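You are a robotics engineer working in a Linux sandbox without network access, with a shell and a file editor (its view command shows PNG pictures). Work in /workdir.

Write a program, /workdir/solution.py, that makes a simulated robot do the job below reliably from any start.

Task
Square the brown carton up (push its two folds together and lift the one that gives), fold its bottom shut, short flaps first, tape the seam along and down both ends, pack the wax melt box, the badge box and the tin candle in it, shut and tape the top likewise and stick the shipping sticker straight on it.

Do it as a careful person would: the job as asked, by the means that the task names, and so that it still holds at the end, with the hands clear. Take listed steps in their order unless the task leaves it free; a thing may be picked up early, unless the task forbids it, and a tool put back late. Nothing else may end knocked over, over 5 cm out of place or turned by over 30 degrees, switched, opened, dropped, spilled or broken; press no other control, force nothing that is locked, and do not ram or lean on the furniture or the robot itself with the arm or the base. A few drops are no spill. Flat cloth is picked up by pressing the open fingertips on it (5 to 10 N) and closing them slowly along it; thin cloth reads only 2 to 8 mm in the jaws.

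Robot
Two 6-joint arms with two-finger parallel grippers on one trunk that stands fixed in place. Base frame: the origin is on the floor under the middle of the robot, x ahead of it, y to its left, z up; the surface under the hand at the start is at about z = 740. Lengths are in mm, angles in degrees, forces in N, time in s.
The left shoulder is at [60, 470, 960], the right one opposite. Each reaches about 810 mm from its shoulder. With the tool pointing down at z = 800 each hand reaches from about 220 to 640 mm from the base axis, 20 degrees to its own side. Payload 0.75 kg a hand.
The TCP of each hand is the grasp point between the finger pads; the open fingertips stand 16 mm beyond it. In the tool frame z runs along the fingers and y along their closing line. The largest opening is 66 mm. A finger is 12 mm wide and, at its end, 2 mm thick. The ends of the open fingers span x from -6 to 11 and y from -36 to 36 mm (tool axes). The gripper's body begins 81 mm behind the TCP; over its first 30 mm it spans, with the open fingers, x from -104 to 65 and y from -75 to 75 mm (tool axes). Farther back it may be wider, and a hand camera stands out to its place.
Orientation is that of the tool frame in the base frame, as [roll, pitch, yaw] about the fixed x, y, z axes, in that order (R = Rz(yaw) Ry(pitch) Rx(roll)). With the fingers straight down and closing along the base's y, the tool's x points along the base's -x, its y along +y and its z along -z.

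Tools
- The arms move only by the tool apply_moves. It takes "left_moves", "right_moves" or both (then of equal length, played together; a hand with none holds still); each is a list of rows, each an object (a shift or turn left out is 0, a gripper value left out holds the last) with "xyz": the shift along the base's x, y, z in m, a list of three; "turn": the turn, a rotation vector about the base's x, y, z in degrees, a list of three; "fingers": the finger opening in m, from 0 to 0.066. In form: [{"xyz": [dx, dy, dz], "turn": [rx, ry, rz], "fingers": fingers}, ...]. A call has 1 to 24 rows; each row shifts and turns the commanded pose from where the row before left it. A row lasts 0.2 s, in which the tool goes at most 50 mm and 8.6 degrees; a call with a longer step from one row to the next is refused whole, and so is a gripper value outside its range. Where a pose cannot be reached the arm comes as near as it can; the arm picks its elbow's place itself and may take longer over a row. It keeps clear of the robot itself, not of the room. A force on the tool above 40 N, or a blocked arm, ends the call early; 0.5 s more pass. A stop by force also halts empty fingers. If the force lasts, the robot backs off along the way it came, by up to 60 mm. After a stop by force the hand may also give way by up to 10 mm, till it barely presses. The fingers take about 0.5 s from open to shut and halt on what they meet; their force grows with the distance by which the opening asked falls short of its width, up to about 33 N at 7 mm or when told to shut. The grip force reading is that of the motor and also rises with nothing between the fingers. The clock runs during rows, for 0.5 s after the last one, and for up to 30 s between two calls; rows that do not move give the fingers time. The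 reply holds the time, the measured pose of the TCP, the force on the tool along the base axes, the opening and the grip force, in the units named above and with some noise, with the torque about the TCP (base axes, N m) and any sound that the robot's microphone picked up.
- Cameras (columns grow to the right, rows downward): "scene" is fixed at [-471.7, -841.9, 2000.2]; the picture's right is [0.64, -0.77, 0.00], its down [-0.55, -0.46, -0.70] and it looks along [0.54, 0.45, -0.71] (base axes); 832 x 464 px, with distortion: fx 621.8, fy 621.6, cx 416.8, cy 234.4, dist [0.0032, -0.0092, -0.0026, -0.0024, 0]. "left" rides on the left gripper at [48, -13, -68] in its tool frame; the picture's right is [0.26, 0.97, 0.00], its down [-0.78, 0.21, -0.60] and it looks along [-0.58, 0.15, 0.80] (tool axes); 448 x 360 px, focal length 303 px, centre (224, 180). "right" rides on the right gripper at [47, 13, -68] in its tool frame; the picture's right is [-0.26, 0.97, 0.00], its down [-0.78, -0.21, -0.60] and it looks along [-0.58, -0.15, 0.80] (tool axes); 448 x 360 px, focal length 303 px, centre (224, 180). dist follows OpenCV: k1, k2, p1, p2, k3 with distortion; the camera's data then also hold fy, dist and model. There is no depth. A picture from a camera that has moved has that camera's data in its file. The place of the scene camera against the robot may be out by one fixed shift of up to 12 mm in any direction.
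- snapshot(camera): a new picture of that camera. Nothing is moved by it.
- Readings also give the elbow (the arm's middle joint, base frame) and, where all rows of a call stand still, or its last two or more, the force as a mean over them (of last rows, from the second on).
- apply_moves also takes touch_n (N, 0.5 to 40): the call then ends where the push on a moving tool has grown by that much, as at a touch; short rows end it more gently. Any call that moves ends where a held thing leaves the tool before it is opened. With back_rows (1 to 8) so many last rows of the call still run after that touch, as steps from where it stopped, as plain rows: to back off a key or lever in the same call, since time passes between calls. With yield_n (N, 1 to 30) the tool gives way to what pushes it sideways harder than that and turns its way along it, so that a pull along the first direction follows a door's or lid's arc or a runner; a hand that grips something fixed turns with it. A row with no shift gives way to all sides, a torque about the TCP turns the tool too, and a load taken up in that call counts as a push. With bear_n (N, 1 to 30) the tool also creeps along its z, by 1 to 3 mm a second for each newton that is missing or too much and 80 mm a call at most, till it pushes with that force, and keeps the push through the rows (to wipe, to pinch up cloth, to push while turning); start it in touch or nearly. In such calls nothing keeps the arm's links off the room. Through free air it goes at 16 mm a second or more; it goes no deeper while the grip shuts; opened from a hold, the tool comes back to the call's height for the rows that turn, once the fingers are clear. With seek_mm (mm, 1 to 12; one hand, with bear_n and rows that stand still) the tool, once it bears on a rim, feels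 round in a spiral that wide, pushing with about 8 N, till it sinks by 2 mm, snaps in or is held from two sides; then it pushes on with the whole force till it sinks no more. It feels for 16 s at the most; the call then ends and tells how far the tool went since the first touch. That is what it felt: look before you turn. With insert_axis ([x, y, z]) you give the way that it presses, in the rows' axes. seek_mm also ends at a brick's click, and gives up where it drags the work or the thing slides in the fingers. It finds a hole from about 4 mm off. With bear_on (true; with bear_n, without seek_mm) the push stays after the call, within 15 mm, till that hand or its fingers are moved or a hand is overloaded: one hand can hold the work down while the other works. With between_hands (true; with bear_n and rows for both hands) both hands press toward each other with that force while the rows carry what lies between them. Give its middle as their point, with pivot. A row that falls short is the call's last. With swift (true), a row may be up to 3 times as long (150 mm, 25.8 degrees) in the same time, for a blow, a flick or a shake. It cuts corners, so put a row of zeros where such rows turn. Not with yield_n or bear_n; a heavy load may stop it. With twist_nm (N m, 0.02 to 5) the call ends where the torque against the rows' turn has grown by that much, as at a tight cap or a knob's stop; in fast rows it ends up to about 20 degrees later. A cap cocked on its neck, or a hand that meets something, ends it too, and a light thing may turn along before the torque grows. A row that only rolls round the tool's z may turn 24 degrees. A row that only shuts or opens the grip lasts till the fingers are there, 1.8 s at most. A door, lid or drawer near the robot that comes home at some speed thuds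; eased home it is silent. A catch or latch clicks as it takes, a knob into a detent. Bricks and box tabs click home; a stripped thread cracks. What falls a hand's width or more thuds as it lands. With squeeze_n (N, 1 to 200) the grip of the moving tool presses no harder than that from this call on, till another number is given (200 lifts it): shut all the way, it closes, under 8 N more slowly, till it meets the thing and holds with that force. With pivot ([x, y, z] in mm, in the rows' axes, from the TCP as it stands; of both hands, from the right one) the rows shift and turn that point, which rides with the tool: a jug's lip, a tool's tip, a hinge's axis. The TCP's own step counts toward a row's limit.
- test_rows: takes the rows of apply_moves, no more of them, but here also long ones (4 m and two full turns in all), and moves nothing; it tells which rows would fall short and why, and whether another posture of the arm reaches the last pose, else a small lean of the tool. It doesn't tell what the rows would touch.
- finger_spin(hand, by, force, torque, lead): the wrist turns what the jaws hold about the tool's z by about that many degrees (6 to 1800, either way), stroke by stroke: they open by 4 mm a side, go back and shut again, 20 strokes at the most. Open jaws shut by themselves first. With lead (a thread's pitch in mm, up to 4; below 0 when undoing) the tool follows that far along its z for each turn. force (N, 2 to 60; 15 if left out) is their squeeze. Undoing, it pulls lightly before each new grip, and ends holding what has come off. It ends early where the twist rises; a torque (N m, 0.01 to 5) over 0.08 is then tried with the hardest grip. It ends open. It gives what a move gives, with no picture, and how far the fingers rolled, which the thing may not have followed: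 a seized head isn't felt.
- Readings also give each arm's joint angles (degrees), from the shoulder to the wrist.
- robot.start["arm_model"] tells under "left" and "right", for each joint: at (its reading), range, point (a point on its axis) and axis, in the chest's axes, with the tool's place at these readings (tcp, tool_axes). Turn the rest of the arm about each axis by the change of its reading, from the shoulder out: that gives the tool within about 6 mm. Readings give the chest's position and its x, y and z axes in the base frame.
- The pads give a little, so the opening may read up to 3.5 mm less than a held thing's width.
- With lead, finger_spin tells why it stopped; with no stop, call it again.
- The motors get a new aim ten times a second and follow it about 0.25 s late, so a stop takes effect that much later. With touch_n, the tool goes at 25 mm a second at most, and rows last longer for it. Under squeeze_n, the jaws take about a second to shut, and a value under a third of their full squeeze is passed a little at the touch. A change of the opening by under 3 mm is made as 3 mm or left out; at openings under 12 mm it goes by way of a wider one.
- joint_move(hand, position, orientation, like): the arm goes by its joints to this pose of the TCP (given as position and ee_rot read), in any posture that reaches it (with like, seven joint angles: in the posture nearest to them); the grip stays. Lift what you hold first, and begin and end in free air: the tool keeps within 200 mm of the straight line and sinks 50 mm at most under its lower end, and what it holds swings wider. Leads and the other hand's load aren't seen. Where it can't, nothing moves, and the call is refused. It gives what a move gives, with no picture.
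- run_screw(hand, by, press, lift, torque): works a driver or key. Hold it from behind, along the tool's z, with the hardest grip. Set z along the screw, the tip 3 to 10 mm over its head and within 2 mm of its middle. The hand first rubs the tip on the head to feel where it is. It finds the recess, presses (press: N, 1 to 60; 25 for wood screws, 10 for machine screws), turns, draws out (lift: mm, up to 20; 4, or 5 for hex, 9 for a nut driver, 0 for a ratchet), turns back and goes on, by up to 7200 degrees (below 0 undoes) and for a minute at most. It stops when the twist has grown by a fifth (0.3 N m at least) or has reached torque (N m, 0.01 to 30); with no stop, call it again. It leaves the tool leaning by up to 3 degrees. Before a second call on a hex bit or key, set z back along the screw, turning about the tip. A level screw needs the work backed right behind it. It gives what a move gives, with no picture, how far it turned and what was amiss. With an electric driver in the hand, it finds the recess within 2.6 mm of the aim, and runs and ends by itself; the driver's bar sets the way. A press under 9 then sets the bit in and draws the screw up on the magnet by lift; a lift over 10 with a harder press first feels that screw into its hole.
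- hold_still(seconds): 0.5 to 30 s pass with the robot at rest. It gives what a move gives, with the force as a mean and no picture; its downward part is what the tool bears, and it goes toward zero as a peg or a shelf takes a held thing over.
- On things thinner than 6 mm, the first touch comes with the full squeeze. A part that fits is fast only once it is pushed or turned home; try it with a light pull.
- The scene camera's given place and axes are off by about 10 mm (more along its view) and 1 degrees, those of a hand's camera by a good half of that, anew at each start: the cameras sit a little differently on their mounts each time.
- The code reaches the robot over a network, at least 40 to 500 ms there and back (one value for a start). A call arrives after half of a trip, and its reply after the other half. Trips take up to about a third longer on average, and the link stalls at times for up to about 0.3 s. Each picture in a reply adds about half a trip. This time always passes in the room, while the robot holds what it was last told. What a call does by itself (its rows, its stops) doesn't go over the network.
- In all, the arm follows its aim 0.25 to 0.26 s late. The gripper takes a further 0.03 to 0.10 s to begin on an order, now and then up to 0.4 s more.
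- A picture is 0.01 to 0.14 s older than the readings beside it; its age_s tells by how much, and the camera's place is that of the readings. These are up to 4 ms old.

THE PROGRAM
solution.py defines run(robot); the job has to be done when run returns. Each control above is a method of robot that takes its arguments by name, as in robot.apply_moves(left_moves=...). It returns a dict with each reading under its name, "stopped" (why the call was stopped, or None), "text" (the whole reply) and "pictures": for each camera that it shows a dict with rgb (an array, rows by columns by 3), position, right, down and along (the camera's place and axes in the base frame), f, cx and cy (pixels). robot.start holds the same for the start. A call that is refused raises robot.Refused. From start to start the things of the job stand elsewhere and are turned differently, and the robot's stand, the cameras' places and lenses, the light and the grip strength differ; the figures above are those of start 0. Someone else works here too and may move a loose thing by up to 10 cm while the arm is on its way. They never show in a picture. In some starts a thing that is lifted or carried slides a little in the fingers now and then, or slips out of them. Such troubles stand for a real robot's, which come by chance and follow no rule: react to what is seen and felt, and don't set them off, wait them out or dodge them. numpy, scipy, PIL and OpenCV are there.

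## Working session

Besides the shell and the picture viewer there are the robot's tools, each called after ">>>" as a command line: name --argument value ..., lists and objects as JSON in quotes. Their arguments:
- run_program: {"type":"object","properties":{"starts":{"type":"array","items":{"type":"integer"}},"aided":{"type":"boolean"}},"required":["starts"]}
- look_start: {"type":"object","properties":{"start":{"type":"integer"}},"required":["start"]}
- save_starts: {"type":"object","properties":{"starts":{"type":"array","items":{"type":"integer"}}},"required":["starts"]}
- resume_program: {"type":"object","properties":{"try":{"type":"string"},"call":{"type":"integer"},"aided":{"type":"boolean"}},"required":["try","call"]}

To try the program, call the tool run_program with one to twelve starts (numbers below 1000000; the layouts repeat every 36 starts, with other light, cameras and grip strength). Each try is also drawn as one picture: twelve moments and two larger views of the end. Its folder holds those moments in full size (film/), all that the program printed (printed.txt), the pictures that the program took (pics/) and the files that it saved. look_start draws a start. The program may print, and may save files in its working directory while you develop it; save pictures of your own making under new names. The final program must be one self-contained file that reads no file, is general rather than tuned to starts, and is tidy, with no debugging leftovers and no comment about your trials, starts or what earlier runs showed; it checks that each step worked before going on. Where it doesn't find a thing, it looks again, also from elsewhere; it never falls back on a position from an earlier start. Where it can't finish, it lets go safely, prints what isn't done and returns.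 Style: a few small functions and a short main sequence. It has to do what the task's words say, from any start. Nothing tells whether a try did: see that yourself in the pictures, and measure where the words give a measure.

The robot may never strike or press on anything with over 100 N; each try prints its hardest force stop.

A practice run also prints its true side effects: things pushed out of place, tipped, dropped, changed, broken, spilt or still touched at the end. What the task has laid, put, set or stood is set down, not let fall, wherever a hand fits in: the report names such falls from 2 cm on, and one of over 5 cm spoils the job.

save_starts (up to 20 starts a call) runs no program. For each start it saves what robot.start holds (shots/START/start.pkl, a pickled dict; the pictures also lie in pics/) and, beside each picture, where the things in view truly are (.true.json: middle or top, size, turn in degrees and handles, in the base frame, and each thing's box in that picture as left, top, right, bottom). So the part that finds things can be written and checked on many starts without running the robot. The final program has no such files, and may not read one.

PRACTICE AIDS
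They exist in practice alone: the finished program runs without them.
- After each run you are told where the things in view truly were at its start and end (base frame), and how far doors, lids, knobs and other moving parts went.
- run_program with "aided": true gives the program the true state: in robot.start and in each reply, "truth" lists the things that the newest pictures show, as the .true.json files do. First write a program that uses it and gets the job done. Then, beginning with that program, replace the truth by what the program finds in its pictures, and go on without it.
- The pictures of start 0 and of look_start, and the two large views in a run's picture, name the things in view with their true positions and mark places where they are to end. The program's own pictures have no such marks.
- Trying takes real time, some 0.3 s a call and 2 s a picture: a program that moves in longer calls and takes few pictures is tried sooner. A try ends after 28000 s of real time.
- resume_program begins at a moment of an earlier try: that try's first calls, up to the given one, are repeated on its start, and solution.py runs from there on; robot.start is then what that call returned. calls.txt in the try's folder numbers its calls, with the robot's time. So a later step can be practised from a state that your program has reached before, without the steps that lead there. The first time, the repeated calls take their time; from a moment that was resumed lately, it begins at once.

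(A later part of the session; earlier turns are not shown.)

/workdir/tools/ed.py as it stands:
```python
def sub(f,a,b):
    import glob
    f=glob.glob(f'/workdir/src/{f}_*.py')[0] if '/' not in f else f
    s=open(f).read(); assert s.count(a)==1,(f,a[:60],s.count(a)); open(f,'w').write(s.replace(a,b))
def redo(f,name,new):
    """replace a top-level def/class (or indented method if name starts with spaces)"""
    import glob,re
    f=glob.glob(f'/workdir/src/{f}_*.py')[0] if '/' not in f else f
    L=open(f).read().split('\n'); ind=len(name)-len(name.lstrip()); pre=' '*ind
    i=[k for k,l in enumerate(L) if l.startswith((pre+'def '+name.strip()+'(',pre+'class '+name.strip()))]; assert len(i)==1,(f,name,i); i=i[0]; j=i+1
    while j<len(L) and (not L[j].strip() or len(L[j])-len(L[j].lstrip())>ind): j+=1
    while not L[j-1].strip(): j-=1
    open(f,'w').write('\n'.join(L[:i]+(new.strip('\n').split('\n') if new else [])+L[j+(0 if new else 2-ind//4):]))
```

```bash
cd /workdir; cat src/p8_tape.py src/p8b_label.py; cat /tmp/e.py
```

```text
# ---------------------------------------------------------------- the tape gun

GUN_PARKING = on_table(420, -650, 5, 29)
GUN_GRASP = Pose(vec(-53, -17, -20), frame(leaning(X, 13), -X))
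GUN_HANDLE, GUN_HUB = block(vec(-90, -17, 2), (128, 19, 27)), drum(vec(37, 10, 25), 35.5, 2)
GUN_FACES = {0: [GUN_HUB, GUN_HANDLE],
             180: [block(vec(-99, -17, 7), (106, 19, 27)), GUN_HUB[GUN_HUB[:, 1] > 26] - vec(4, 1, 46)]}
ROLLER = vec(141.5, -50.5, 0)
GUN_OUTLINE = np.vstack([drum(ROLLER - UP, 12.5, 56), drum(vec(33, 9, -1), 53.5, 56),
                         [(-45, -32, -29), (-45, 22, -29), (-152, -17, -15)]])
ON_THE_END, SWIVEL = 120.5, 2.4
# The roller's height over the top, and the gun's pitch.
UP_THE_FAR_END = [(-50, 83), (-50, 83), (-48, 83), (-36, 81), (-24, 79), (-13, 77), (-6, 76)]
DOWN_THE_NEAR_END = [(-12, 33), (-16, 33), (-25, 33), (-35, 33), (-44, 34), (-52, 37)]
# The roller's place along the seam and over the top, the gun's pitch, and the push along the seam and upwards.
ONTO_THE_TOP = [(120.5, 0, 74, -7, 0), (120.5, 7, 72, -5, -1), (114, 15, 68, -1.5, -.5), (102, 15, 66, 0, 0), (98, 13, 66, 0, -7),
                (90, 13, 66, 0, -11), (76, 13, 66, 0, -11), (62, 13, 66, 0, -11)]
ALONG_THE_SEAM = [(40, 13, 60, 0, -11), (10, 13, 54, 0, -11), (-20, 13, 48, 0, -11), (-50, 13, 42, 0, -11),
                  (-80, 13, 38, 0, -11), (-95, 13, 36, 0, -11), (-106, 13, 35, 0, -11), (-117, 12, 34, 0, -6),
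                  (-126, 6, 33, 0, -1), (-126, -6, 33, 1, 0)]


def grasp_gun(job, way):
    """Takes the lying gun by its handle, in a posture that can follow the way."""
    rig, arm, gun, before = job.rig, job.rig.right, job.gun, job.gun.pose
    rig.enter({arm: [before.carry(GUN_GRASP).moved(130 * UP).opened(OPEN), *way]})
    if not gun.locate([rig.view(arm), rig.view()]) or before.steps_to(gun.pose, 12, 6) > 1:
        raise Trouble("the tape gun has been moved")
    grasp = gun.pose.carry(GUN_GRASP).opened(50)
    rig.go(arm, grasp.moved(50 * UP), free=True)
    rig.go(arm, grasp, step=15)
    rig.take_hold(arm, 20)


def release_gun(job, place):
    rig, arm = job.rig, job.rig.right
    rig.grip(arm, 50)
    rig.go(arm, arm.goal.moved(110 * UP))
    rig.leave(arm)
    job.gun.pose = place


def turn_gun_over(job):
    """For a gun on its wrong face: held lightly by its handle's end, it swings upright and is laid on the right one."""
    rig, arm, gun, middle = job.rig, job.rig.right, job.gun.pose, vec(400, -620, TABLE)

    def path_with(slant, angle, side):
        def tips(point, towards, lean):
            axes = frame(leaning(heading(towards), lean), side * heading(towards))
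            return Pose(point + TIP * axes[:, 2], axes)

        first, last = bearing(gun.R[:, 0]), angle + 180
        start = tips(gun.p + gun.R @ vec(-125, -17, 8), first, slant)
        hanging = [tips(middle + 300 * UP, first + part * wrap(last - first), lean)
                   for part, lean in ((0, 0), (.5, 0), (1, -30), (1, 20))]
        arc = [tips(middle + 145 * heading(angle) + 281 * slope(heading(last), tilt), last, 20)
               for tilt in np.linspace(60, 6.5, 5)]
        return [start.moved(100 * UP).opened(OPEN), start.moved(40 * UP), start, *hanging, *arc]

    path = arm.easiest(path_with(*option) for option in itertools.product((0, -20, 20), (5, 45, -35), (-1, 1)))
    rig.enter({arm: path})
    rig.go(arm, path[1], free=True)
    rig.go(arm, path[2], step=15)
    rig.take_hold(arm, 20, squeeze=12)
    rig.go(arm, *path[3:6], step=20)
    rig.take_hold(arm, 20)
    rig.go(arm, *path[6:], step=15, turn=5)
    release_gun(job, GUN_PARKING)


def slide_gun(job, place):
    job.find(job.gun)
    if job.gun.pose.R[2, 2] < 0:
        return turn_gun_over(job)
    if job.gun.pose.steps_to(place, 25, 12) == 1:
        return True
    way = [job.gun.pose.carry(GUN_GRASP).moved(3 * UP), place.carry(GUN_GRASP).moved(3 * UP), place.carry(GUN_GRASP)]
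    grasp_gun(job, way)
    job.rig.go(job.rig.right, *way, step=15, turn=4)
    release_gun(job, place)


def upright_gun(roller, u, pitch):
    axes = frame(np.cross(u, UP), slope(u, -pitch))
    return Pose(roller - axes @ ROLLER, axes)


def raising(lying):
    """The gun's way to upright. Its nose stays on the table, since carried level it would swivel in the fingers."""
    hand, way = lying.carry(GUN_GRASP).p, []
    for part in np.linspace(0, 1, 11):
        axes = lying.towards(upright_gun(ZERO, heading(-55), 80), part).R
        x, y, _ = hand + part * vec(76, 124, 0) - axes @ GUN_GRASP.p
        lift = np.interp(part, (0, .25, .6, 1), (0, 2, 2, 32))
        way.append(Pose(vec(x, y, TABLE + lift - (GUN_OUTLINE @ axes[2]).min()), axes))
    return way


def rolling(carton, hold, along, height, pitch, forward=0, upward=0):
    """The hand's pose for the roller to press on the carton there."""
    gun = upright_gun(carton.at(along, 0, height), carton.u, pitch)
    return gun.carry(hold).pushing(forward * carton.u + upward * UP)


def bear_gun(arm, hold):
    arm.tool, arm.centre, arm.weight = *placed(hold.inverse(), [ROLLER, vec(26, 0, 0)]), 4


def slipped(slide, swivel):
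    """The hand's pose on the gun, which always swivels a little under its weight."""
    return Pose(GUN_GRASP.p - slide * X, rotation(-swivel * Y) @ GUN_GRASP.R)


def see_hold(job):
    """Measures how the gun sits in the fingers, and makes sure that the carton has stayed."""
    rig, hand = job.rig, job.rig.right.pose
    views = look(rig, rig.left, job.carton.at(-70, 110, 240), hand.p) + [rig.view()]
    (slide, swivel, *_), quality = fit(lambda n: placed(hand.moved(n[2:]).carry(slipped(*n[:2]).inverse()), [GUN_HANDLE]),
                                       (0, SWIVEL, 0, 0, 0), (8, 3, 3, 3, .5), views, job.gun.colours)
    job.check_carton(views[-1:])
    if quality < .25 or abs(slide) > 18 or abs(swivel - SWIVEL) > 7:
        raise Trouble("the tape gun has slipped in the fingers")
    return slipped(slide, (swivel + SWIVEL) / 2)


def holding_paths(carton, lean):
    """The left hand first holds both long flaps down, then, out of the gun's way, only the carton."""
    back = heading(carton.angle + 150)
    across = Pose(carton.at(-40, 0, 4), frame(leaning(back, lean), back))
    aside = Pose(carton.at(-10, 58, 4), frame(leaning(carton.w, 50), -carton.w))
    return [across.moved(110 * UP + 70 * carton.w).opened(OPEN), across.moved(62 * UP),
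            across.pushing(-8 * UP), across.pushing(-16 * UP),
            across, across.moved(30 * UP + 10 * carton.w), across.moved(40 * UP + 130 * carton.w), aside.moved(40 * UP),
            aside.pushing(-8 * UP), aside.pushing(-15 * UP)]


def run_gun(job, hold):
    """Rolls the tape up the far end, along the seam and down the near end, and tilts the gun there till it cuts.

    Tape that sticks is heard ripping off the roll.
    """
    rig, (left, right), carton = job.rig, job.rig.arms, job.carton
    holding = left.easiest(holding_paths(carton, lean) for lean in (40, 45, 50))
    aside = 0

    def roll(*step):
        nonlocal aside
        rig.go(right, rolling(carton, hold, *step).moved(aside * carton.w), step=5, turn=3)
        aside = np.clip(aside - .6 * (right.pose.p + right.pose.R @ right.tool - carton.pose.p) @ carton.w, -12, 12)

    def roll_on_end(steps, inward):
        rig.heard, push = "", 9.5
        for height, pitch in steps:
            roll(-inward * ON_THE_END, height, pitch, inward * push)
            push = push if "rip" in rig.heard else min(push + 1.2, 13)

    rig.enter({left: holding})
    rig.go(left, holding[1], free=True)
    rig.go(left, *holding[2:4], step=8)
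    rig.go(right, rolling(carton, hold, 140, -50, 83), rolling(carton, hold, 130, -50, 83), step=15, free=True)
    roll_on_end(UP_THE_FAR_END, -1)
    if rig.heard.count("rip") < 2:
        raise Trouble("the tape did not stick to the far end")
    for step in ONTO_THE_TOP:
        roll(*step)
    rig.go(left, *holding[4:8], step=25)
    rig.go(left, *holding[8:], step=8)
    for step in ALONG_THE_SEAM:
        roll(*step)
    roll_on_end(DOWN_THE_NEAR_END, 1)
    for pitch in range(42, 80, 5):
        if "snap" not in rig.heard:
            roll(-ON_THE_END, -53, pitch, 6)


def lay_gun_down(job, way, hold):
    """From anywhere on the carton, back along the way that it was raised."""
    rig, (left, right), carton = job.rig, job.rig.arms, job.carton
    if right.opening < 12:
        return
    roller = right.pose.p + right.pose.R @ right.tool
    if abs((roller - carton.pose.p) @ carton.w) < 60:
        off = right.pose.moved(20 * unit(roller - carton.pose.p))
        rig.strive(right, off, off.moved(max(0, carton.at(0, 0, 60)[2] - roller[2]) * UP), step=15)
        rig.back_off(left)
        rig.strive(right, way[-1].carry(hold).moved(80 * UP), step=25)
    rig.retrace(right, [pose.carry(hold) for pose in way])
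    right.drop_load()
    release_gun(job, way[0])


def shows_tape(views, points, across, normal, enough):
    """Whether each of the points of a face is more orange, in some view of that face, than the card beside it."""
    def contrast(view):
        warmth = [sample(paint(view)["warmth"], view.project(points + off * across), np.nan) for off in (-10, 10, -46, 46)]
        return np.nan_to_num(np.minimum(*warmth[:2]) - np.maximum(*warmth[2:]))

    seen = [contrast(view) for view in views if unit(view.camera.p - points[0]) @ normal > .25]
    return np.max([np.zeros(len(points)), *seen], axis=0) > enough


def seam_is_taped(job, carton):
    return shows_tape(job.views, np.array([carton.at(along, 0, 0) for along in range(-91, 92, 14)]), carton.w, UP, .4)


def is_taped(job):
    """Whether the pictures show tape all along the seam and down the near end."""
    carton = job.carton
    if min(carton.left, carton.right) < 80 or not seam_is_taped(job, carton).all():
        return False
    end = np.array([carton.at(-HALF_LENGTH - 2, 0, -down) for down in (18, 28, 38)])
    views = job.views + look(job.rig, job.rig.left, carton.at(-225, 70, 160), end[1])
    return shows_tape(views, end, carton.w, -carton.u, .1).all()


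def tape(job):
    rig, arm, carton = job.rig, job.rig.right, job.see_carton()
    if is_taped(job):
        return True
    if not any(carton.is_at(place, 20, 6) for place in SEALING_PLACES):
        if carton.right < 80:
            drag(job, SEALING_PLACES)
        else:
            clasp(job, job.clear_place(SEALING_PLACES, lambda place: carton.put(place).parts()))
        return False
    job.repeat(slide_gun, GUN_PARKING)
    grasp_gun(job, [pose.carry(GUN_GRASP) for pose in raising(job.gun.pose)[:2]])
    way = raising(job.gun.pose) + [upright_gun(carton.at(150, -170, -20), heading(carton.angle - 25), 83)]
    hold = slipped(0, SWIVEL)
    bear_gun(arm, hold)
    try:
        rig.go(arm, *[pose.carry(hold) for pose in way[1:]], rolling(carton, hold, 140, -20, 83), step=20, turn=5, free=True)
        hold = see_hold(job)
        bear_gun(arm, hold)
        job.expect(carton._replace(left=90, right=90, near=90, far=90))
        run_gun(job, hold)
    finally:
        lay_gun_down(job, way, hold)


# ---------------------------------------------------------------- the shut carton

TURNING_PLACES = [(x, -110 - 20 * k, angle) for x, angle in ((330, 2), (315, 8)) for k in range(5)]


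def clasping_paths(job, carton, place, turning):
    """Both hands' paths to hold the carton by its long sides and take it to the place, turned over or not.

    One hand is open and the other nearly shut, so that three points are sure to bear.
    """
    def tips(arm, part, lift, off=0, push=10):
        x, y, angle = carton[:3] + part * (vec(*place) - carton[:3])
        turn, inward = 180 * part * turning, -arm.side * Y
        lean = 12 - turn / 7.5
        height = 108 * sind(turn) + max(126 * cosd(turn), -54 * cosd(turn)) if turning else carton.pose.p[2] - TABLE
        body = on_table(x, y, angle, height + lift).carry(Pose(ZERO, rotation(turn * Y)))
        hand = Pose(-(79 + off) * inward + (0 if turning else 32) * UP, frame(slope(inward, -lean), UP if turning else -UP))
        return body.carry(hand).opened(OPEN if arm.side > 0 or off > 30 else 15).pushing(push * body.R @ inward)

    lift = 20 if turning else 5
    return {arm: [tips(arm, 0, 150, 50, 0), tips(arm, 0, 0, 20, 0), tips(arm, 0, 0, 0, 0), tips(arm, 0, 0),
                  *[tips(arm, part, lift) for part in np.linspace(0, 1, 13)],
                  tips(arm, 1, -3), tips(arm, 1, 0, 0, 0), tips(arm, 1, 0, 20, 0), tips(arm, 1, 170, 40, 0)]
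            for arm in job.rig.arms}


def clasp(job, place, turning=False):
    rig, carton = job.rig, job.carton
    paths = clasping_paths(job, carton, place, turning)
    job.approach(paths, Carton(*place, stance="upright") if turning else carton.put(place))
    for first, last, step in ((1, 2, 30), (2, 4, 8), (4, -4, 20), (-4, -2, 8), (-2, None, 25)):
        rig.move({arm: path[first:last] for arm, path in paths.items()}, step=step, turn=6, free=first == 1)
    rig.leave(*rig.arms)


def turn_over(job):
    """Turns the carton end over end onto its taped bottom; first it is moved, if there is no room for that."""
    carton = Carton(*job.see_carton()[:4], 90, 90, 90, 90, "inverted")
    if seam_is_taped(job, carton).mean() < .5:
        job.carton = job.carton if job.carton.stance == "upright" else Carton(*carton[:4], stance="upright")
        return True
    job.carton = carton

    def sweep(start, place):
        path = clasping_paths(job, start, place, True)[job.rig.left]
        flared = Carton(*place, left=-70, right=-70, stance="upright")
        return [part for pose in path[1:-1] for part in placed(pose, HAND_PARTS)] + flared.parts()

    place = job.clear_place(TURNING_PLACES, lambda place: sweep(carton.put(place), place))
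    clasp(job, place, turning=carton.is_at(place) or job.room(sweep(carton, place)) > 12)


def open_out(job):
    """Bends the long top flaps outwards, to make room for the hand."""
    carton = job.see_carton()
    if max(carton.left, carton.right) < -30:
        return True
    bend(job, {arm: arm.side * carton.w for arm in job.rig.arms}, max(carton.left, carton.right), -70,
         lambda angle: (58, 20), (0, 25, -25), carton._replace(left=-42, right=-42))


# ---------------------------------------------------------------- the sticker

STICKER_PLACE = vec(14, 30, 0)  # along and across the carton's top
PEELING = [(0, 0), (-10, 3), (-30, 10), (-55, 30), (-80, 70), (-90, 130)]  # along the sticker, and up
LAYING = [(-25, 130), (-25, 85), (-25, 55), (-28, 45), (-34, 35), (-39, 25), (-42, 16), (-44, 9), (-45, 4)]
LETTING_GO = [(-49, 4), (-54, 5), (-60, 8), (-75, 16), (-100, 40), (-110, 120)]


def sticking_path(job, side, twist):
    """From the feeder to the carton; the fingers take the sticker's free end, straight on or over a corner."""
    carton, axes = job.carton, frame(slope(X, -25), side * Y)
    grasp = Pose(-np.clip(twist, -26, 26) * Y, rotation(twist * slope(X, 65)) @ axes)
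    peel = [job.feeder.pose.carry(Pose(vec(along * cosd(twist) ** 1.5 - 71, 0, 37.5 + up), np.eye(3))).carry(grasp)
            for along, up in PEELING]
    lay = [Pose(carton.at(*STICKER_PLACE + (along, 0, up)), carton.pose.R @ rotation(7 * Y)).carry(grasp)
           for along, up in LAYING + LETTING_GO]
    before = peel[0].moved(-45 * peel[0].R[:, 2])
    return [before.moved(110 * UP).opened(OPEN), before.opened(30), *peel, *lay]


def sticker_on(job):
    """The sticker's place along and across the carton's top and its turn there, if it is seen."""
    carton = job.carton

    def shape(numbers):
        pose = Pose(carton.at(*numbers[:2], .5), rotation((carton.angle + numbers[2]) * UP))
        return placed(pose, [block(ZERO, (114, 76, .2))])

    numbers, quality = best_fit(shape, [STICKER_PLACE], (20, 20, 15), job.views, ("white",))
    return numbers if quality > .5 else None


def label(job):
    rig, (left, right), carton = job.rig, job.rig.arms, job.see_carton()
    if sticker_on(job) is not None:
        return True
    job.find(job.feeder)

    obstacles = cKDTree(cloud(carton.parts() + [ROBOT_FRONT]))
    path = choose((sticking_path(job, side, twist) for twist in sorted(range(-72, 73, 12), key=abs) for side in (1, -1)),
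                  lambda path: leeway(left, path, obstacles, path[1:7]), 12)
    rig.enter({left: path})
    rig.go(left, path[1], free=True)
    rig.go(left, path[2], step=10, free=True)
    rig.grip(left, 0)
    rig.go(left, *path[3:9], step=12, free=True)
    lay, let_go = path[9:8 + len(LAYING)], path[8 + len(LAYING):]
    presses = [Pose(carton.at(*STICKER_PLACE + (along, 0, 1)), frame(leaning(-carton.w, 25), carton.w))
               for along in (26, 0, -22, -42, 40)]
    job.approach({right: [presses[0].moved(100 * UP - 110 * carton.w).opened(OPEN), *presses]}, carton)
    rig.go(left, lay[0], free=True)
    rig.go(left, *lay[1:], step=6)
    rig.go(right, presses[0].moved(40 * UP).opened(20), free=True)
    for k, press in enumerate(presses):
        rig.go(right, press.moved(12 * UP), press.pushing(-10 * UP), step=6)
        if k == 1:
            rig.grip(left, 10)
            rig.go(left, *let_go[:-1], step=6)
            rig.go(left, let_go[-1])
        rig.go(right, press.moved(12 * UP), step=6)
    rig.go(right, presses[-1].moved(100 * UP))
    rig.leave(left, right)
exec(open('/workdir/tools/ed.py').read())
# --- platform clearance, exactly
sub('p2',"ROBOT_FRONT = block(vec(166, 0, 792), (20, 1200, 102))\n","PLATFORM_FRONT, PLATFORM_TOP = 178, 845  # the robot keeps its hands out of this corner\n")
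sub('p5',"return cKDTree(cloud(solids + self.carton.parts() + [ROBOT_FRONT]))","return cKDTree(cloud(solids + self.carton.parts()))")
sub('p8b',"cKDTree(cloud(carton.parts() + [ROBOT_FRONT]))","cKDTree(cloud(carton.parts()))")
redo('p6','leeway','''
def leeway(arm, path, obstacles, tight=None):
    """The lesser of the hand's room at the pick, or at the tight poses, and the arm's ease along the path."""
    parts = [part for pose in tight or path[1:2] for part in placed(pose, HAND_PARTS)]
    x, _, z = cloud(parts).T
    room = min(gap(obstacles, parts), np.maximum(x - PLATFORM_FRONT, z - PLATFORM_TOP).min())
    return min(room, arm.best_posture(path)[0]) if room > 4 else room - 50
''')
sub('p2',"            if norm(arm.pose.p - arm.home) > 150:\n","            if arm.pose.p[2] < 1000:\n")
redo('p2','    retrace','''
    def retrace(self, arm, path):
        """Goes back along the path to its first pose, to put down what the hand holds, as long as it holds it."""
        reached = np.argmin([norm(pose.p - arm.goal.p) for pose in path])
        for pose in path[reached::-1]:
            if arm.opening > 15:
                self.strive(arm, pose.opened(None), step=20, turn=5)
''')
redo('p2','    take_hold','''
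    def take_hold(self, arm, squeeze=200):
        self.grip(arm, 0, squeeze_n=squeeze)
        self.check_hold(arm, 15, 62)
''')
```

```bash
cd /workdir; cat tools/ed.py; cat tools/mock.py; cat tools/mockall; cat tools/st; cat tools/bd; nproc; ls runs | tail -12
```

```text
def sub(f,a,b):
    import glob
    f=glob.glob(f'/workdir/src/{f}_*.py')[0] if '/' not in f else f
    s=open(f).read(); assert s.count(a)==1,(f,a[:60],s.count(a)); open(f,'w').write(s.replace(a,b))
def redo(f,name,new):
    """replace a top-level def/class (or indented method if name starts with spaces)"""
    import glob,re
    f=glob.glob(f'/workdir/src/{f}_*.py')[0] if '/' not in f else f
    L=open(f).read().split('\n'); ind=len(name)-len(name.lstrip()); pre=' '*ind
    i=[k for k,l in enumerate(L) if l.startswith((pre+'def '+name.strip()+'(',pre+'class '+name.strip()))]; assert len(i)==1,(f,name,i); i=i[0]; j=i+1
    while j<len(L) and (not L[j].strip() or len(L[j])-len(L[j].lstrip())>ind): j+=1
    while not L[j-1].strip(): j-=1
    open(f,'w').write('\n'.join(L[:i]+(new.strip('\n').split('\n') if new else [])+L[j+(0 if new else 2-ind//4):]))
import sys,glob,time,traceback,collections,os,json
sys.path.insert(0,'/workdir/tools')
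from layouts import truth
exec(''.join(open(f).read() for f in sorted(glob.glob('/workdir/src/p*.py'))))
np.set_printoptions(precision=0,suppress=True,linewidth=200)
W={}
def caller():
    f=sys._getframe(2); names=[]
    while f:
        if f.f_code.co_name=='repeat': return names[-1]
        names.append(f.f_code.co_name); f=f.f_back
    return names[0]
def note(k,v,extra=''):
    if v<W.get(k,(1e9,))[0]: W[k]=(round(float(v)),extra)
class Rig(Rig):
    def __init__(s,r):
        s.left=Arm('left',1,vec(340,220,1030)); s.right=Arm('right',-1,vec(360,-400,1030)); s.arms=(s.left,s.right); s.heard=''
        for a in s.arms:
            a.mount=Pose(vec(48,-13*a.side,-84),frame(vec(-.58,.15*a.side,.8),vec(.26*a.side,.97,0))); s.jump(a,vec(45,15,85,0,80,45)); a.opening=66; a.force=a.torque=ZERO
    def jump(s,a,q): a.q=q; a.pose=a.goal=a.forward(q)
    def move(s,paths,step=40,turn=7,**k):
        c=caller()
        for a,path in paths.items():
            for p in path:
                n=a.goal.steps_to(p,30,12)
                for i in range(1,n+1):
                    x=a.goal.towards(p,i/n); a.q=a.nearest(a.postures(x),a.q); e=a.follow([x],a.q)[0]; note((c,a.name[0],'ease'),e,(x.p,a.q))
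                    H=cloud(placed(x,HAND_PARTS))
                    if x.p[2]<950:
                        note((c,a.name[0],'feeder'),s.feeder.query(H,distance_upper_bound=40)[0].min())
                        note((c,a.name[0],'platform'),np.maximum(H[:,0]-178,H[:,2]-845).min(),x.p)
                a.pose=a.goal=p.opened(None)
                if p.fingers: a.opening=p.fingers
        s.heard+='rip '+'snap'*int(abs(s.right.pose.R[2,0])>.78)
    def take_hold(s,a,w,**k): a.opening=w
    def touch_table(s,arms): return {a:742 for a in arms}
    def wait(s,t): pass
    def view(s,a=None): return None
    def back_off(s,*arms):
        if len(arms)>1: raise
        super().back_off(*arms)
Thing.locate=lambda s,*a,**k:True
fit_carton=lambda v,g:(g[0],1)
if os.path.exists('/workdir/tools/mock_extra.py'): exec(open('/workdir/tools/mock_extra.py').read())
_cp=Job.clear_place
def cp(s,places,sweep):
    p=_cp(s,places,sweep); g=gap(s.rig.feeder,sweep(p)); note((caller(),'carton','feeder'),g,np.array(p))
    if places.index(p): W[(caller(),'place',str(np.round(p)))]=(0,'')
    return p
Job.clear_place=cp
_carry=carry
def carry(job,arm,good,path):
    W[('carry',good.name[:3],arm.name[0],str(path[1].p[:2]),str(path[-1].p[:2]),round(np.degrees(np.arccos(min(1,-path[1].R[2,2])))))]=(-1 if '-c' in sys.argv else 99,''); _carry(job,arm,good,path)
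EXTRA=json.load(open('/workdir/tools/truths.json')) if os.path.exists('/workdir/tools/truths.json') else {}
def setup(s):
    T=truth(s); T.update(EXTRA.get(str(s),{})); job=Job(None)
    for t,n in zip((*job.goods,job.gun),('wax melt box','badge box','tin candle','red tape gun')):
        d=T.get(n) or dict(centre=(450,-620) if 'gun' in n else (240,420),yaw=0); t.pose=t.lying(*d['centre'][:2],d['yaw'])
    k=T['shipping sticker']; job.feeder.pose=job.feeder.lying(*(vec(*k['centre'])+26*heading(k['yaw']+90))[:2],k['yaw']+90); job.gun_place=job.gun.pose
    c=T.get('brown carton') or dict(centre=(420,-250,0),yaw=-90); job.carton=Carton(*(vec(*c['centre'])+75*heading(c['yaw']))[:2],c['yaw'],2)
    job.rig.feeder=cKDTree(cloud(placed(job.feeder.pose,job.feeder.solids)))
    return job
if __name__=='__main__':
  S=[int(a) for a in sys.argv[1:] if a.isdigit()] or range(36)
  for s in S:
    W.clear(); job=setup(s); t=time.time()
    try:
        for step in STEPS[1:]: step(job)
    except Exception as e: print(s,'FAIL',step.__name__,traceback.format_exc()[-500:] if not isinstance(e,Trouble) else e)
    lim={'ease':4,'feeder':10,'platform':3}
    print(s,'%.0fs'%(time.time()-t),*[f"\n    {' '.join(map(str,k))} {v[0]} {v[1]}".replace('array','') for k,v in W.items() if v[0]<lim.get(k[2],1) or '-v' in sys.argv and v[0]<40])
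#!/bin/bash
cd /workdir; (python3 tools/mock.py "$@" $(seq 0 17) > /tmp/m1.txt 2>&1 &  python3 tools/mock.py "$@" $(seq 18 35) > /tmp/m2.txt 2>&1; wait); cat /tmp/m1.txt /tmp/m2.txt | grep -v '^[0-9]* [0-9]*s$' | tr -s ' ' | tr -d '.'
#!/bin/bash
# st RUN STEP [pattern]: the log of one step
sed -n "/^==== $2/,/^==== [^F]/p" /workdir/runs/$1/log.txt | sed -n '1p;2,${/^==== [a-z]/q;p}' | grep -E "${3:-##|====|!}" | sed 's/ *(\([0-9]*\)s) / /; s/^ *//' | cut -c1-${W:-200}
#!/usr/bin/env python3
# bd [last=STEP] [from=RUN:STEP[:ASSTEP]] [x=file]
import sys,glob,pickle
o=dict(a.split('=') for a in sys.argv[1:]); st=first=None
if 'from' in o:
    r,first,*as_=o['from'].split(':'); d=sorted(glob.glob(f'/workdir/runs/{r}*'))[0]; st=pickle.load(open(d+'/states.pkl','rb'))[first]; first=(as_ or [first])[0]; print('resume',d.split('/')[-1],'call',st[0])
s=''.join(open(f).read() for f in sorted(glob.glob('/workdir/src/p*.py')))
s+=f"\nSTATE={st!r}\nFIRST={first!r}\nLAST={o.get('last')!r}\n"+open('/workdir/tools/dev.py').read()
if 'x' in o: s+=open(f"/workdir/tools/{o['x']}.py").read()
compile(s,'solution.py','exec'); open('/workdir/solution.py','w').write(s)
2
082_start8
083_start24
083_start33
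084_start24
085_start0
085_start15
085_start16
085_start24
085_start3
085_start33
085_start8
086_start33
```

```bash
cd /workdir; cat tools/off.py; W=190 tools/st 085_start16 tape_bottom | cut -c1-190 | head -90
```

```text
# offline: rebuild the views of a run
import sys,glob,pickle,time,os
exec(''.join(open(f).read() for f in sorted(glob.glob('/workdir/src/p*.py'))))
np.set_printoptions(precision=1,suppress=True,linewidth=200)
class FakeRig(Rig):
    def __init__(s): 
        s.left=Arm('left',1,ZERO); s.right=Arm('right',-1,ZERO); s.arms=(s.left,s.right)
def load(run):
    d=sorted(glob.glob(f'/workdir/runs/{run}*'))[0]; D=pickle.load(open(d+'/shots.pkl','rb')); rig=FakeRig(); rig.scene_error=D['scene']
    for a,(o,t,m,g) in zip(rig.arms,D['cal']): a.offsets,a.shift,a.mount,a.given_mount=o,t,Pose(*m),Pose(*g)
    V=[]; T={}
    for s in D['shots']:
        arm={'left':rig.left,'right':rig.right}.get(s['cam'])
        if arm: arm.q=s['q']; arm.opening=s['opening']
        v=View(rig,arm,dict(s['pic'],rgb=cv2.imread(f"{d}/v{s['n']:03d}_{s['cam']}.png")[...,::-1].copy())); v.truth=s['truth']; v.n=s['n']; v.by=s['by']; v.poses=s['poses']; V.append(v)
        for k,t in v.truth.items(): T.setdefault(k,t)
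    cams={None:'scene',rig.left:'left',rig.right:'right'}
    rig.table_tones={a:(D["tones"][n] if D.get("tones") else ZERO) for a,n in cams.items()}
    return rig,V,T
def draw(v,parts,col=(0,255,0),im=None):
    im=v.rgb[...,::-1].copy() if im is None else im
    m,_=outline(v,parts)
    for p in mark_pixels(v,parts,m): cv2.circle(im,tuple(np.int32(np.round(p))),0,col,-1)
    return im
def sheet(ims,cols,W=448,out='/workdir/view/a.png'):
    o=[]
    for i in ims:
        h=int(W*.8); k=min(W/i.shape[1],h/i.shape[0]); i=cv2.resize(i,None,fx=k,fy=k,interpolation=cv2.INTER_AREA if k<1 else cv2.INTER_CUBIC); c=np.zeros((h,W,3),np.uint8); c[:min(h,i.shape[0]),:min(W,i.shape[1])]=i[:h,:W]; o.append(c)
    while len(o)%cols: o.append(o[0]*0)
    cv2.imwrite(out,np.vstack([np.hstack(o[i:i+cols]) for i in range(0,len(o),cols)]))
PAL=dict(table=(200,200,200),white=(255,255,255),wall=(120,160,120),card=(60,110,170),tape=(0,120,255),red=(0,0,220),yellow=(0,230,230),pink=(200,100,255),teal=(170,170,0),dark=(0,0,0))
def seg(v): L=paint(v); return np.uint8(sum(L[k][...,None]*np.array(c) for k,c in PAL.items()))
==== tape_bottom call 253 real 1244 sim 407.0
## taped False
## [256] find tape gun 420.4 -646.7 7.1 8.8 | true ([421.0, -649.0, 769.0], 7.0, 0)
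## [260] grasp_gun tape gun 419.8 -645.0 7.1 9.0 | true ([421.0, -649.0, 769.0], 7.0, 0)
## [269] check_carton inverted 374.7 -116.1 -3.4 87.5 flaps 57 88 54 88 q 0.89 | true 375.5 -117.5 866.3 az -3.3 uz 0.00 vz -1.00 th 87 ft=0 fb=53 rt=0 rb=89 bt=0 bb=53 lb=89
## hold: roller nominal 134.7 2.0 -22.1 fit 134.9 8.3 -23.6 raw  [np.float64(0.83)] true ('135.9 8.7 -20.6', '-2.1 4.1 0.3')
! heard: rip
! heard: rip
! heard: rip
! heard: rip
! heard: rip
! heard: rip, rip
! heard: rip, rip
! heard: rip
! heard: rip, rip
! heard: rip
! heard: rip
! heard: rip
! heard: rip
! heard: snap
## [340] see_carton inverted 375.5 -113.6 -3.6 87.8 flaps 90 90 90 90 q 0.85 | true 375.8 -115.4 866.2 az -3.4 uz 0.00 vz -1.00 th 87 ft=0 fb=90 rb=90 bt=2 bb=90 lb=90
## shows 11111111111111 66666666677777
## shows 111 766
## taped True
```

```bash
cd /workdir; for r in 16 3 24; do echo "--- $r"; W=150 tools/st 085_start$r tape_bottom 'roll|heard|TROUBLE' | awk '/roller/{ s=$0; sub(/.* F /,"F ",s); sub(/ q .*/,"",s); print s; next} {print}' | head -75 | tail -42 | paste -sd'|' | sed 's/|! heard: / */g' | tr '|' '\n' | cut -c1-90 | tail -24; done
```

```text
--- 16
F -5 0 -2 P 9 -1 0 Mz 0.82 roller -111 -3 -12 op 22.1
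F -3 0 -1 P 9 -1 0 Mz 0.72 roller -111 -4 -19 op 22.1
F -4 0 -2 P 9 -1 0 Mz 0.76 roller -111 -2 -28 op 22.1 *rip
F -4 1 -1 P 9 -1 0 Mz 0.83 roller -111 0 -38 op 22.1
F -5 0 -1 P 9 -1 0 Mz 0.84 roller -111 1 -46 op 22.1
F -4 -1 -1 P 9 -1 0 Mz 0.85 roller -111 0 -53 op 22.1
F -2 0 -7 P 6 0 0 Mz 0.52 roller -110 1 -51 op 22.1
F -3 0 -7 P 6 0 0 Mz 0.52 roller -110 0 -52 op 22.1 *snap
F -2 1 -7 P 6 0 0 Mz 0.54 roller -112 1 -51 op 22.1
F 2 2 -7 P 0 0 0 Mz 0.24 roller -134 5 -49 op 22.1
F 2 1 -7 P 0 0 0 Mz 0.24 roller -133 3 60 op 22.1
F -3 0 -4 P 0 0 0 Mz 0.11 roller 149 -171 60 op 22.1
F 0 0 -2 P 0 0 0 Mz 0.10 roller 151 -172 -18 op 22.1
F -2 1 -2 P 0 0 0 Mz 0.11 roller 78 -438 -131 op 22.1
F -1 2 -3 P 0 0 0 Mz 0.14 roller 89 -486 -139 op 22.1
F -1 1 -3 P 0 0 0 Mz 0.20 roller 108 -530 -144 op 22.1
F -2 2 -4 P 0 0 0 Mz 0.23 roller 127 -568 -147 op 22.1
F -2 2 -1 P 0 0 0 Mz 0.06 roller 155 -594 -150 op 21.8
F -1 2 -2 P 0 0 0 Mz 0.06 roller 178 -611 -145 op 21.8
F -3 2 0 P 0 0 0 Mz -0.02 roller 200 -615 -142 op 21.8
F 2 -2 -3 P 0 0 0 Mz 0.07 roller 216 -611 -140 op 21.8
F 2 -2 -4 P 0 0 0 Mz 0.08 roller 225 -600 -140 op 21.8
F 3 -3 -4 P 0 0 0 Mz 0.11 roller 230 -580 -141 op 21.8
F 3 -2 -4 P 0 0 0 Mz 0.05 roller 226 -553 -144 op 21.8
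--- 3
F 5 1 1 P 0 0 -11 Mz -0.63 roller 93 -6 12 op 21.8 *rip
F 4 1 2 P 0 0 -11 Mz -0.39 roller 71 1 12 op 21.8 *rip
F 3 1 2 P 0 0 -11 Mz -0.46 roller 46 2 11 op 21.8 *rip
F 3 1 0 P 0 0 -11 Mz -0.36 roller 14 1 11 op 21.8 *rip, rip
F 4 2 -1 P 0 0 -11 Mz -0.36 roller -16 2 11 op 21.8 *rip, rip
F 3 2 0 P 0 0 -11 Mz -0.29 roller -50 1 10 op 21.8 *rip
F 3 1 -1 P 0 0 -11 Mz -0.35 roller -79 -1 10 op 21.8 *rip
F 3 2 -1 P 0 0 -11 Mz -0.32 roller -94 0 10 op 21.8 *rip
F 2 3 -1 P 0 0 -11 Mz -0.29 roller -106 1 10 op 21.8
F 1 2 -5 P 0 0 -6 Mz 0.30 roller -121 1 6 op 21.8
F 0 1 -2 P 0 0 -1 Mz 0.34 roller -129 3 4 op 21.8
F 1 0 -2 P 1 0 0 Mz 0.30 roller -126 2 -5 op 21.8
F -5 0 -2 P 9 -1 0 Mz 0.79 roller -109 -5 -10 op 22.9
F -6 -2 -2 P 11 -1 0 Mz 0.87 roller -108 -5 -17 op 22.9
F -4 -2 -1 P 12 -1 0 Mz 0.87 roller -106 -3 -26 op 23.3 *snap, rip
F -5 -1 -1 P 13 -1 0 Mz 0.97 roller -102 -2 -35 op 23.7
F -6 -1 -2 P 13 -1 0 Mz 0.96 roller -101 0 -45 op 23.7
F -7 -1 -2 P 13 -1 0 Mz 0.79 roller -98 0 -47 op 24.1
F 0 1 -6 P 0 0 0 Mz 0.33 roller -120 5 -43 op 24.1
F 0 2 -7 P 0 0 0 Mz 0.28 roller -120 2 65 op 24.1 *snap
F -3 0 -4 P 0 0 0 Mz 0.14 roller 150 -172 59 op 21.8
F 0 0 -3 P 0 0 0 Mz 0.12 roller 151 -172 -17 op 21.8
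F -2 2 -3 P 0 0 0 Mz 0.13 roller 80 -443 -132 op 21.8
F -1 2 -4 P 0 0 0 Mz 0.21 roller 89 -491 -137 op 21.8
--- 24
F -7 0 1 P 6 0 0 Mz 0.72 roller -118 5 -46 op 23.5
F -7 1 6 P 6 0 0 Mz 0.78 roller -120 3 -44 op 23.8
F 2 2 -7 P 0 0 0 Mz 0.14 roller -139 2 -42 op 22.4
F 0 0 -6 P 0 0 0 Mz 0.19 roller -141 1 58 op 22.4 *snap, thud 
 stopped in row 15 (right hand): the held thing left the tool; the commanded pose is now t
## TROUBLE a move was stopped: stopped in row 15 (right hand): the held thing left the too
F -4 0 0 P 0 0 0 Mz 0.01 roller 155 -171 65 op 0.0
F 0 -1 1 P 0 0 0 Mz 0.01 roller 153 -169 -15 op 0.0
F -1 0 1 P 0 0 0 Mz 0.04 roller 82 -432 -135 op 0.0
F -1 2 1 P 0 0 0 Mz 0.01 roller 94 -484 -139 op 0.0
F -1 2 1 P 0 0 0 Mz 0.01 roller 111 -529 -143 op 0.0
F -2 2 1 P 0 0 0 Mz 0.01 roller 133 -564 -147 op 0.0
F -3 2 2 P 0 0 0 Mz 0.00 roller 156 -592 -150 op 0.0
F -2 1 2 P 0 0 0 Mz 0.03 roller 179 -609 -148 op 0.0
F -1 1 1 P 0 0 0 Mz -0.00 roller 200 -613 -148 op 0.0
F 3 -2 0 P 0 0 0 Mz -0.00 roller 218 -610 -144 op 0.0
F 3 -2 -1 P 0 0 0 Mz -0.02 roller 229 -597 -143 op 0.0
F 3 -2 -2 P 0 0 0 Mz -0.01 roller 232 -578 -144 op 0.0
F 2 -1 -1 P 0 0 0 Mz 0.02 roller 229 -554 -147 op 0.0
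## TROUBLE the right arm cannot follow its path
## TROUBLE the right arm cannot follow its path
## TROUBLE the right arm cannot follow its path
## TROUBLE the right arm cannot follow its path
## TROUBLE the right arm cannot follow its path
```

```bash
cd /workdir; for r in 3 24 0; do echo "--- $r"; for s in tape_bottom tape_top; do W=150 tools/st 085_start$r $s 'heard|TROUBLE|shows|taped' | sed 's/! heard: //; s/## //' | paste -sd'|' | cut -c1-900; done; done; W=150 tools/st 085_start24 tape_bottom 'roll<|roll |heard|TROUBLE' | awk '/roller/{ s=$0; sub(/.* F /,"F ",s); sub(/ q .*/,"",s); print s; next} {print}' | paste -sd'|' | sed 's/|! heard: / */g' | tr '|' '\n' | cut -c1-70 | sed -n '20,40p'
```

```text
--- 3
taped False|thud|TROUBLE the tape gun has slipped in the fingers|TROUBLE a move was stopped: stopped in row 4 (right hand): the held thing left the tool; the commanded pose is now the measured one|taped False|TROUBLE a move was stopped: stopped in row 16 (right hand): the held thing left the tool; the commanded pose is now the measured one|rip|rip|rip|rip|rip|rip|rip|rip, rip|rip, rip|rip|rip|rip|snap, rip|snap|shows 11111111111111 77777777777777|shows 000 000|taped False|rip|rip|rip|rip|rip|rip|rip, rip|rip, rip|rip, rip|rip|rip|snap|TROUBLE the tape gun has slipped in the fingers

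--- 24
taped False|rip|rip|rip|rip|rip|rip|rip, rip|rip|rip, rip|rip, rip|rip|snap, thud | stopped in row 15 (right hand): the held thing left the tool; the commanded pose is now the measured one|TROUBLE a move was stopped: stopped in row 15 (right hand): the held thing left the tool; the commanded pose is now the measured one|shows 11111111111111 65666666655555|shows 000 000|taped False|TROUBLE the right arm cannot follow its path|TROUBLE the right arm cannot follow its path|TROUBLE the right arm cannot follow its path|TROUBLE the right arm cannot follow its path|TROUBLE the right arm cannot follow its path|TROUBLE the right arm cannot follow its path|shows 11111111111111 65666666655555|shows 000 000|taped False|TROUBLE the right arm cannot follow its path|TROUBLE the right arm cannot follow its path|TROUBLE the right arm cannot follow its path|TROUBLE the right arm cannot follow its path|TROU

--- 0
taped False|rip|rip|rip|rip|rip|rip, rip|snap|rip|snap|shows 00000000001111 00000000017767|taped False|rip|rip|rip|rip|rip|rip, rip|rip|rip, rip|rip, rip|rip|rip|rip|rip|snap|shows 11111111111111 66666666667677|shows 111 764|taped True

F 3 2 0 P 0 0 -11 Mz -0.37 roller -50 -1 7 op 21.6 *rip, rip
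F 2 2 -1 P 0 0 -11 Mz -0.36 roller -80 -1 7 op 21.6 *rip
F 3 2 -1 P 0 0 -11 Mz -0.38 roller -94 0 7 op 21.6
F 2 1 -1 P 0 0 -11 Mz -0.36 roller -105 1 6 op 21.6
F 1 2 -5 P 0 0 -6 Mz 0.31 roller -122 -1 -2 op 21.6
F 0 0 -2 P 0 0 -1 Mz 0.36 roller -128 5 -1 op 21.6
F 0 -1 -2 P 1 0 0 Mz 0.30 roller -126 3 -8 op 21.6
F -4 0 -2 P 9 -1 0 Mz 0.60 roller -108 -4 -13 op 22.7
F -4 -2 -2 P 11 -1 0 Mz 0.74 roller -107 -4 -20 op 22.7
F -2 1 -2 P 12 -1 0 Mz 0.74 roller -104 -2 -26 op 23.0
F -4 0 -2 P 13 -1 0 Mz 0.76 roller -101 -3 -36 op 23.2
F -4 -3 -3 P 13 -1 0 Mz 0.79 roller -99 -3 -47 op 23.5
F -4 -1 -2 P 13 -1 0 Mz 0.80 roller -96 -1 -52 op 23.8
F 0 1 -7 P 6 0 0 Mz 0.29 roller -103 4 -50 op 23.8
F -1 1 -6 P 6 0 0 Mz 0.23 roller -101 3 -49 op 23.8
F -1 0 -8 P 6 0 0 Mz 0.26 roller -102 1 -50 op 23.8
F -2 0 -6 P 6 0 0 Mz 0.39 roller -107 1 -51 op 23.8
F -2 0 -4 P 6 0 0 Mz 0.34 roller -107 4 -46 op 23.8
F -7 -1 1 P 6 0 0 Mz 0.51 roller -114 6 -48 op 23.8
F -7 0 1 P 6 0 0 Mz 0.72 roller -118 5 -46 op 23.5
F -7 1 6 P 6 0 0 Mz 0.78 roller -120 3 -44 op 23.8 *snap, thud 
```

```bash
cd /workdir; grep -h "## hold" runs/08[1-5]*/log.txt | sed 's/  ## hold: roller //; s/np.float64//' | cut -c1-170; W=170 tools/st 085_start3 tape_bottom 'tape gun|thud|TROUBLE' | head -24
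```

```text
nominal 146.8 1.9 -20.9 fit 150.1 18.5 -16.2 turn 0.6 3.6 0.6 true ('148.3 3.0 -14.9', '-0.4 1.8 -0.8')
nominal 145.4 2.4 -22.4 fit 145.3 19.2 -23.8 turn 0.0 4.9 -0.1 true ('144.9 9.7 -20.7', '-2.7 4.0 0.1')
nominal 146.0 1.9 -21.1 fit 146.1 26.2 -24.8 turn 1.5 6.3 -0.1 true ('145.4 17.5 -22.2', '0.4 5.8 -0.2')
nominal 146.7 -1.1 -22.9 fit 147.7 10.8 -24.7 turn 3.5 2.9 0.2 true ('147.6 -1.2 -22.3', '2.1 0.9 0.3')
nominal 135.5 4.7 -21.9 fit 133.0 12.5 -19.9 turn -8.2 1.8 -1.1 true ('137.9 9.0 -19.3', '1.2 2.5 -0.6')
nominal 137.7 1.4 -19.3 fit 141.2 8.0 -20.1 turn -0.4 -0.0 -0.2 true ('138.2 -0.4 -18.2', '0.2 0.6 -1.2')
nominal 138.0 0.5 -23.3 fit 140.4 14.8 -20.4 turn -0.4 2.6 1.4 true ('137.1 16.3 -19.3', '-1.6 3.2 -0.4')
nominal 136.1 2.8 -22.6 fit 136.9 17.5 -21.6 turn -0.9 2.9 0.7 true ('135.8 18.6 -20.3', '-1.4 3.2 -0.2')
nominal 136.1 4.0 -18.0 fit 133.4 21.6 -14.2 turn -0.7 2.8 0.1 true ('133.6 20.7 -13.4', '-2.4 3.0 -0.7')
nominal 133.8 2.0 -19.0 fit 132.2 9.4 -14.7 turn 0.1 2.5 0.5 true ('132.7 4.7 -14.7', '-0.9 3.2 0.1')
nominal 135.6 0.6 -22.6 fit 134.5 18.6 -22.7 turn -0.6 4.2 -0.1 true ('135.2 8.3 -22.2', '0.2 3.2 -0.3')
nominal 135.8 3.1 -18.3 fit 134.5 29.9 -17.6 turn -0.4 6.4 -0.1 true ('136.1 16.7 -17.4', '-0.9 4.9 -0.1')
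nominal 136.2 -0.5 -22.1 fit 135.3 12.5 -20.9 turn -0.9 2.5 -0.1 true ('135.5 0.7 -20.5', '-0.4 1.3 -0.3')
nominal 134.5 1.5 -21.2 fit 135.6 12.4 -22.2 turn 10.6 1.5 -0.2 true ('134.2 4.9 -18.8', '0.8 1.9 0.2')
nominal 134.3 2.6 -21.0 fit 135.0 11.9 -27.6 raw  [(0.85)] true ('135.7 15.6 -28.4', '-0.1 4.8 -1.2')
nominal 135.0 1.7 -24.0 fit 135.4 -3.8 -27.4 raw  [(0.82)] true ('137.8 1.3 -27.0', '0.1 -4.0 -0.6')
nominal 134.7 2.0 -22.1 fit 134.9 8.3 -23.6 raw  [(0.83)] true ('135.9 8.7 -20.6', '-2.1 4.1 0.3')
nominal 134.5 -0.6 -23.9 fit 134.7 5.7 -25.9 raw  [(0.85)] true ('137.3 3.4 -23.9', '-1.3 3.4 0.7')
nominal 135.2 -1.3 -23.9 fit 135.9 4.9 -30.4 raw  [(0.85)] true ('136.0 12.2 -24.6', '-0.6 3.4 0.5')
nominal 134.8 1.9 -21.2 fit 134.8 1.9 -21.2 raw  [(0.11)] true ('127.7 -15.7 -116.8', '-2.3 -2.8 -3.8')
nominal 136.6 3.2 -19.0 fit 136.7 10.6 -20.2 raw  [(0.81)] true ('136.0 19.0 -20.2', '1.1 4.5 -0.3')
nominal 133.2 2.9 -20.0 fit 133.6 9.8 -24.0 raw  [(0.79)] true ('133.6 13.6 -21.5', '-1.7 3.9 -0.0')
nominal 132.4 3.3 -22.4 fit 132.5 7.6 -23.0 raw  [(0.79)] true ('133.0 7.7 -21.8', '-1.4 1.9 0.3')
nominal 140.2 -1.5 -19.0 fit 140.5 5.3 -21.2 raw  [(0.84)] true ('141.2 6.8 -18.8', '0.6 2.8 0.3')
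## [276] find tape gun 424.0 -644.6 6.0 9.2 | true ([420.0, -647.0, 769.0], 6.0, 0)
## [280] grasp_gun tape gun 421.5 -645.8 6.4 9.1 | true ([420.0, -647.0, 769.0], 6.0, 0)
! heard: thud
## TROUBLE the tape gun has slipped in the fingers
## TROUBLE a move was stopped: stopped in row 4 (right hand): the held thing left the tool; the commanded pose is now the measured one
## [325] find tape gun 400.7 -498.3 102.5 0.0 7.3 | true ([399.0, -502.0, 767.0], 103.0, 176)
## TROUBLE a move was stopped: stopped in row 16 (right hand): the held thing left the tool; the commanded pose is now the measured one
## [342] find tape gun 508.9 -675.7 86.2 0.3 7.8 | true ([507.0, -677.0, 769.0], 86.0, 0)
## [346] grasp_gun tape gun 509.5 -679.1 85.7 7.6 | true ([507.0, -677.0, 769.0], 86.0, 0)
## [356] find tape gun 425.8 -645.4 6.1 8.9 | true ([423.0, -647.0, 769.0], 6.0, 0)
## [360] grasp_gun tape gun 424.3 -646.1 6.7 9.1 | true ([423.0, -647.0, 769.0], 6.0, 0)
## [442] find tape gun 430.7 -646.9 6.5 9.0 | true ([429.0, -649.0, 769.0], 6.0, 0)
## [446] grasp_gun tape gun 429.9 -648.8 6.8 9.1 | true ([429.0, -649.0, 769.0], 6.0, 0)
## TROUBLE the tape gun has slipped in the fingers
<run_path>.Trouble: the tape gun has slipped in the fingers
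```

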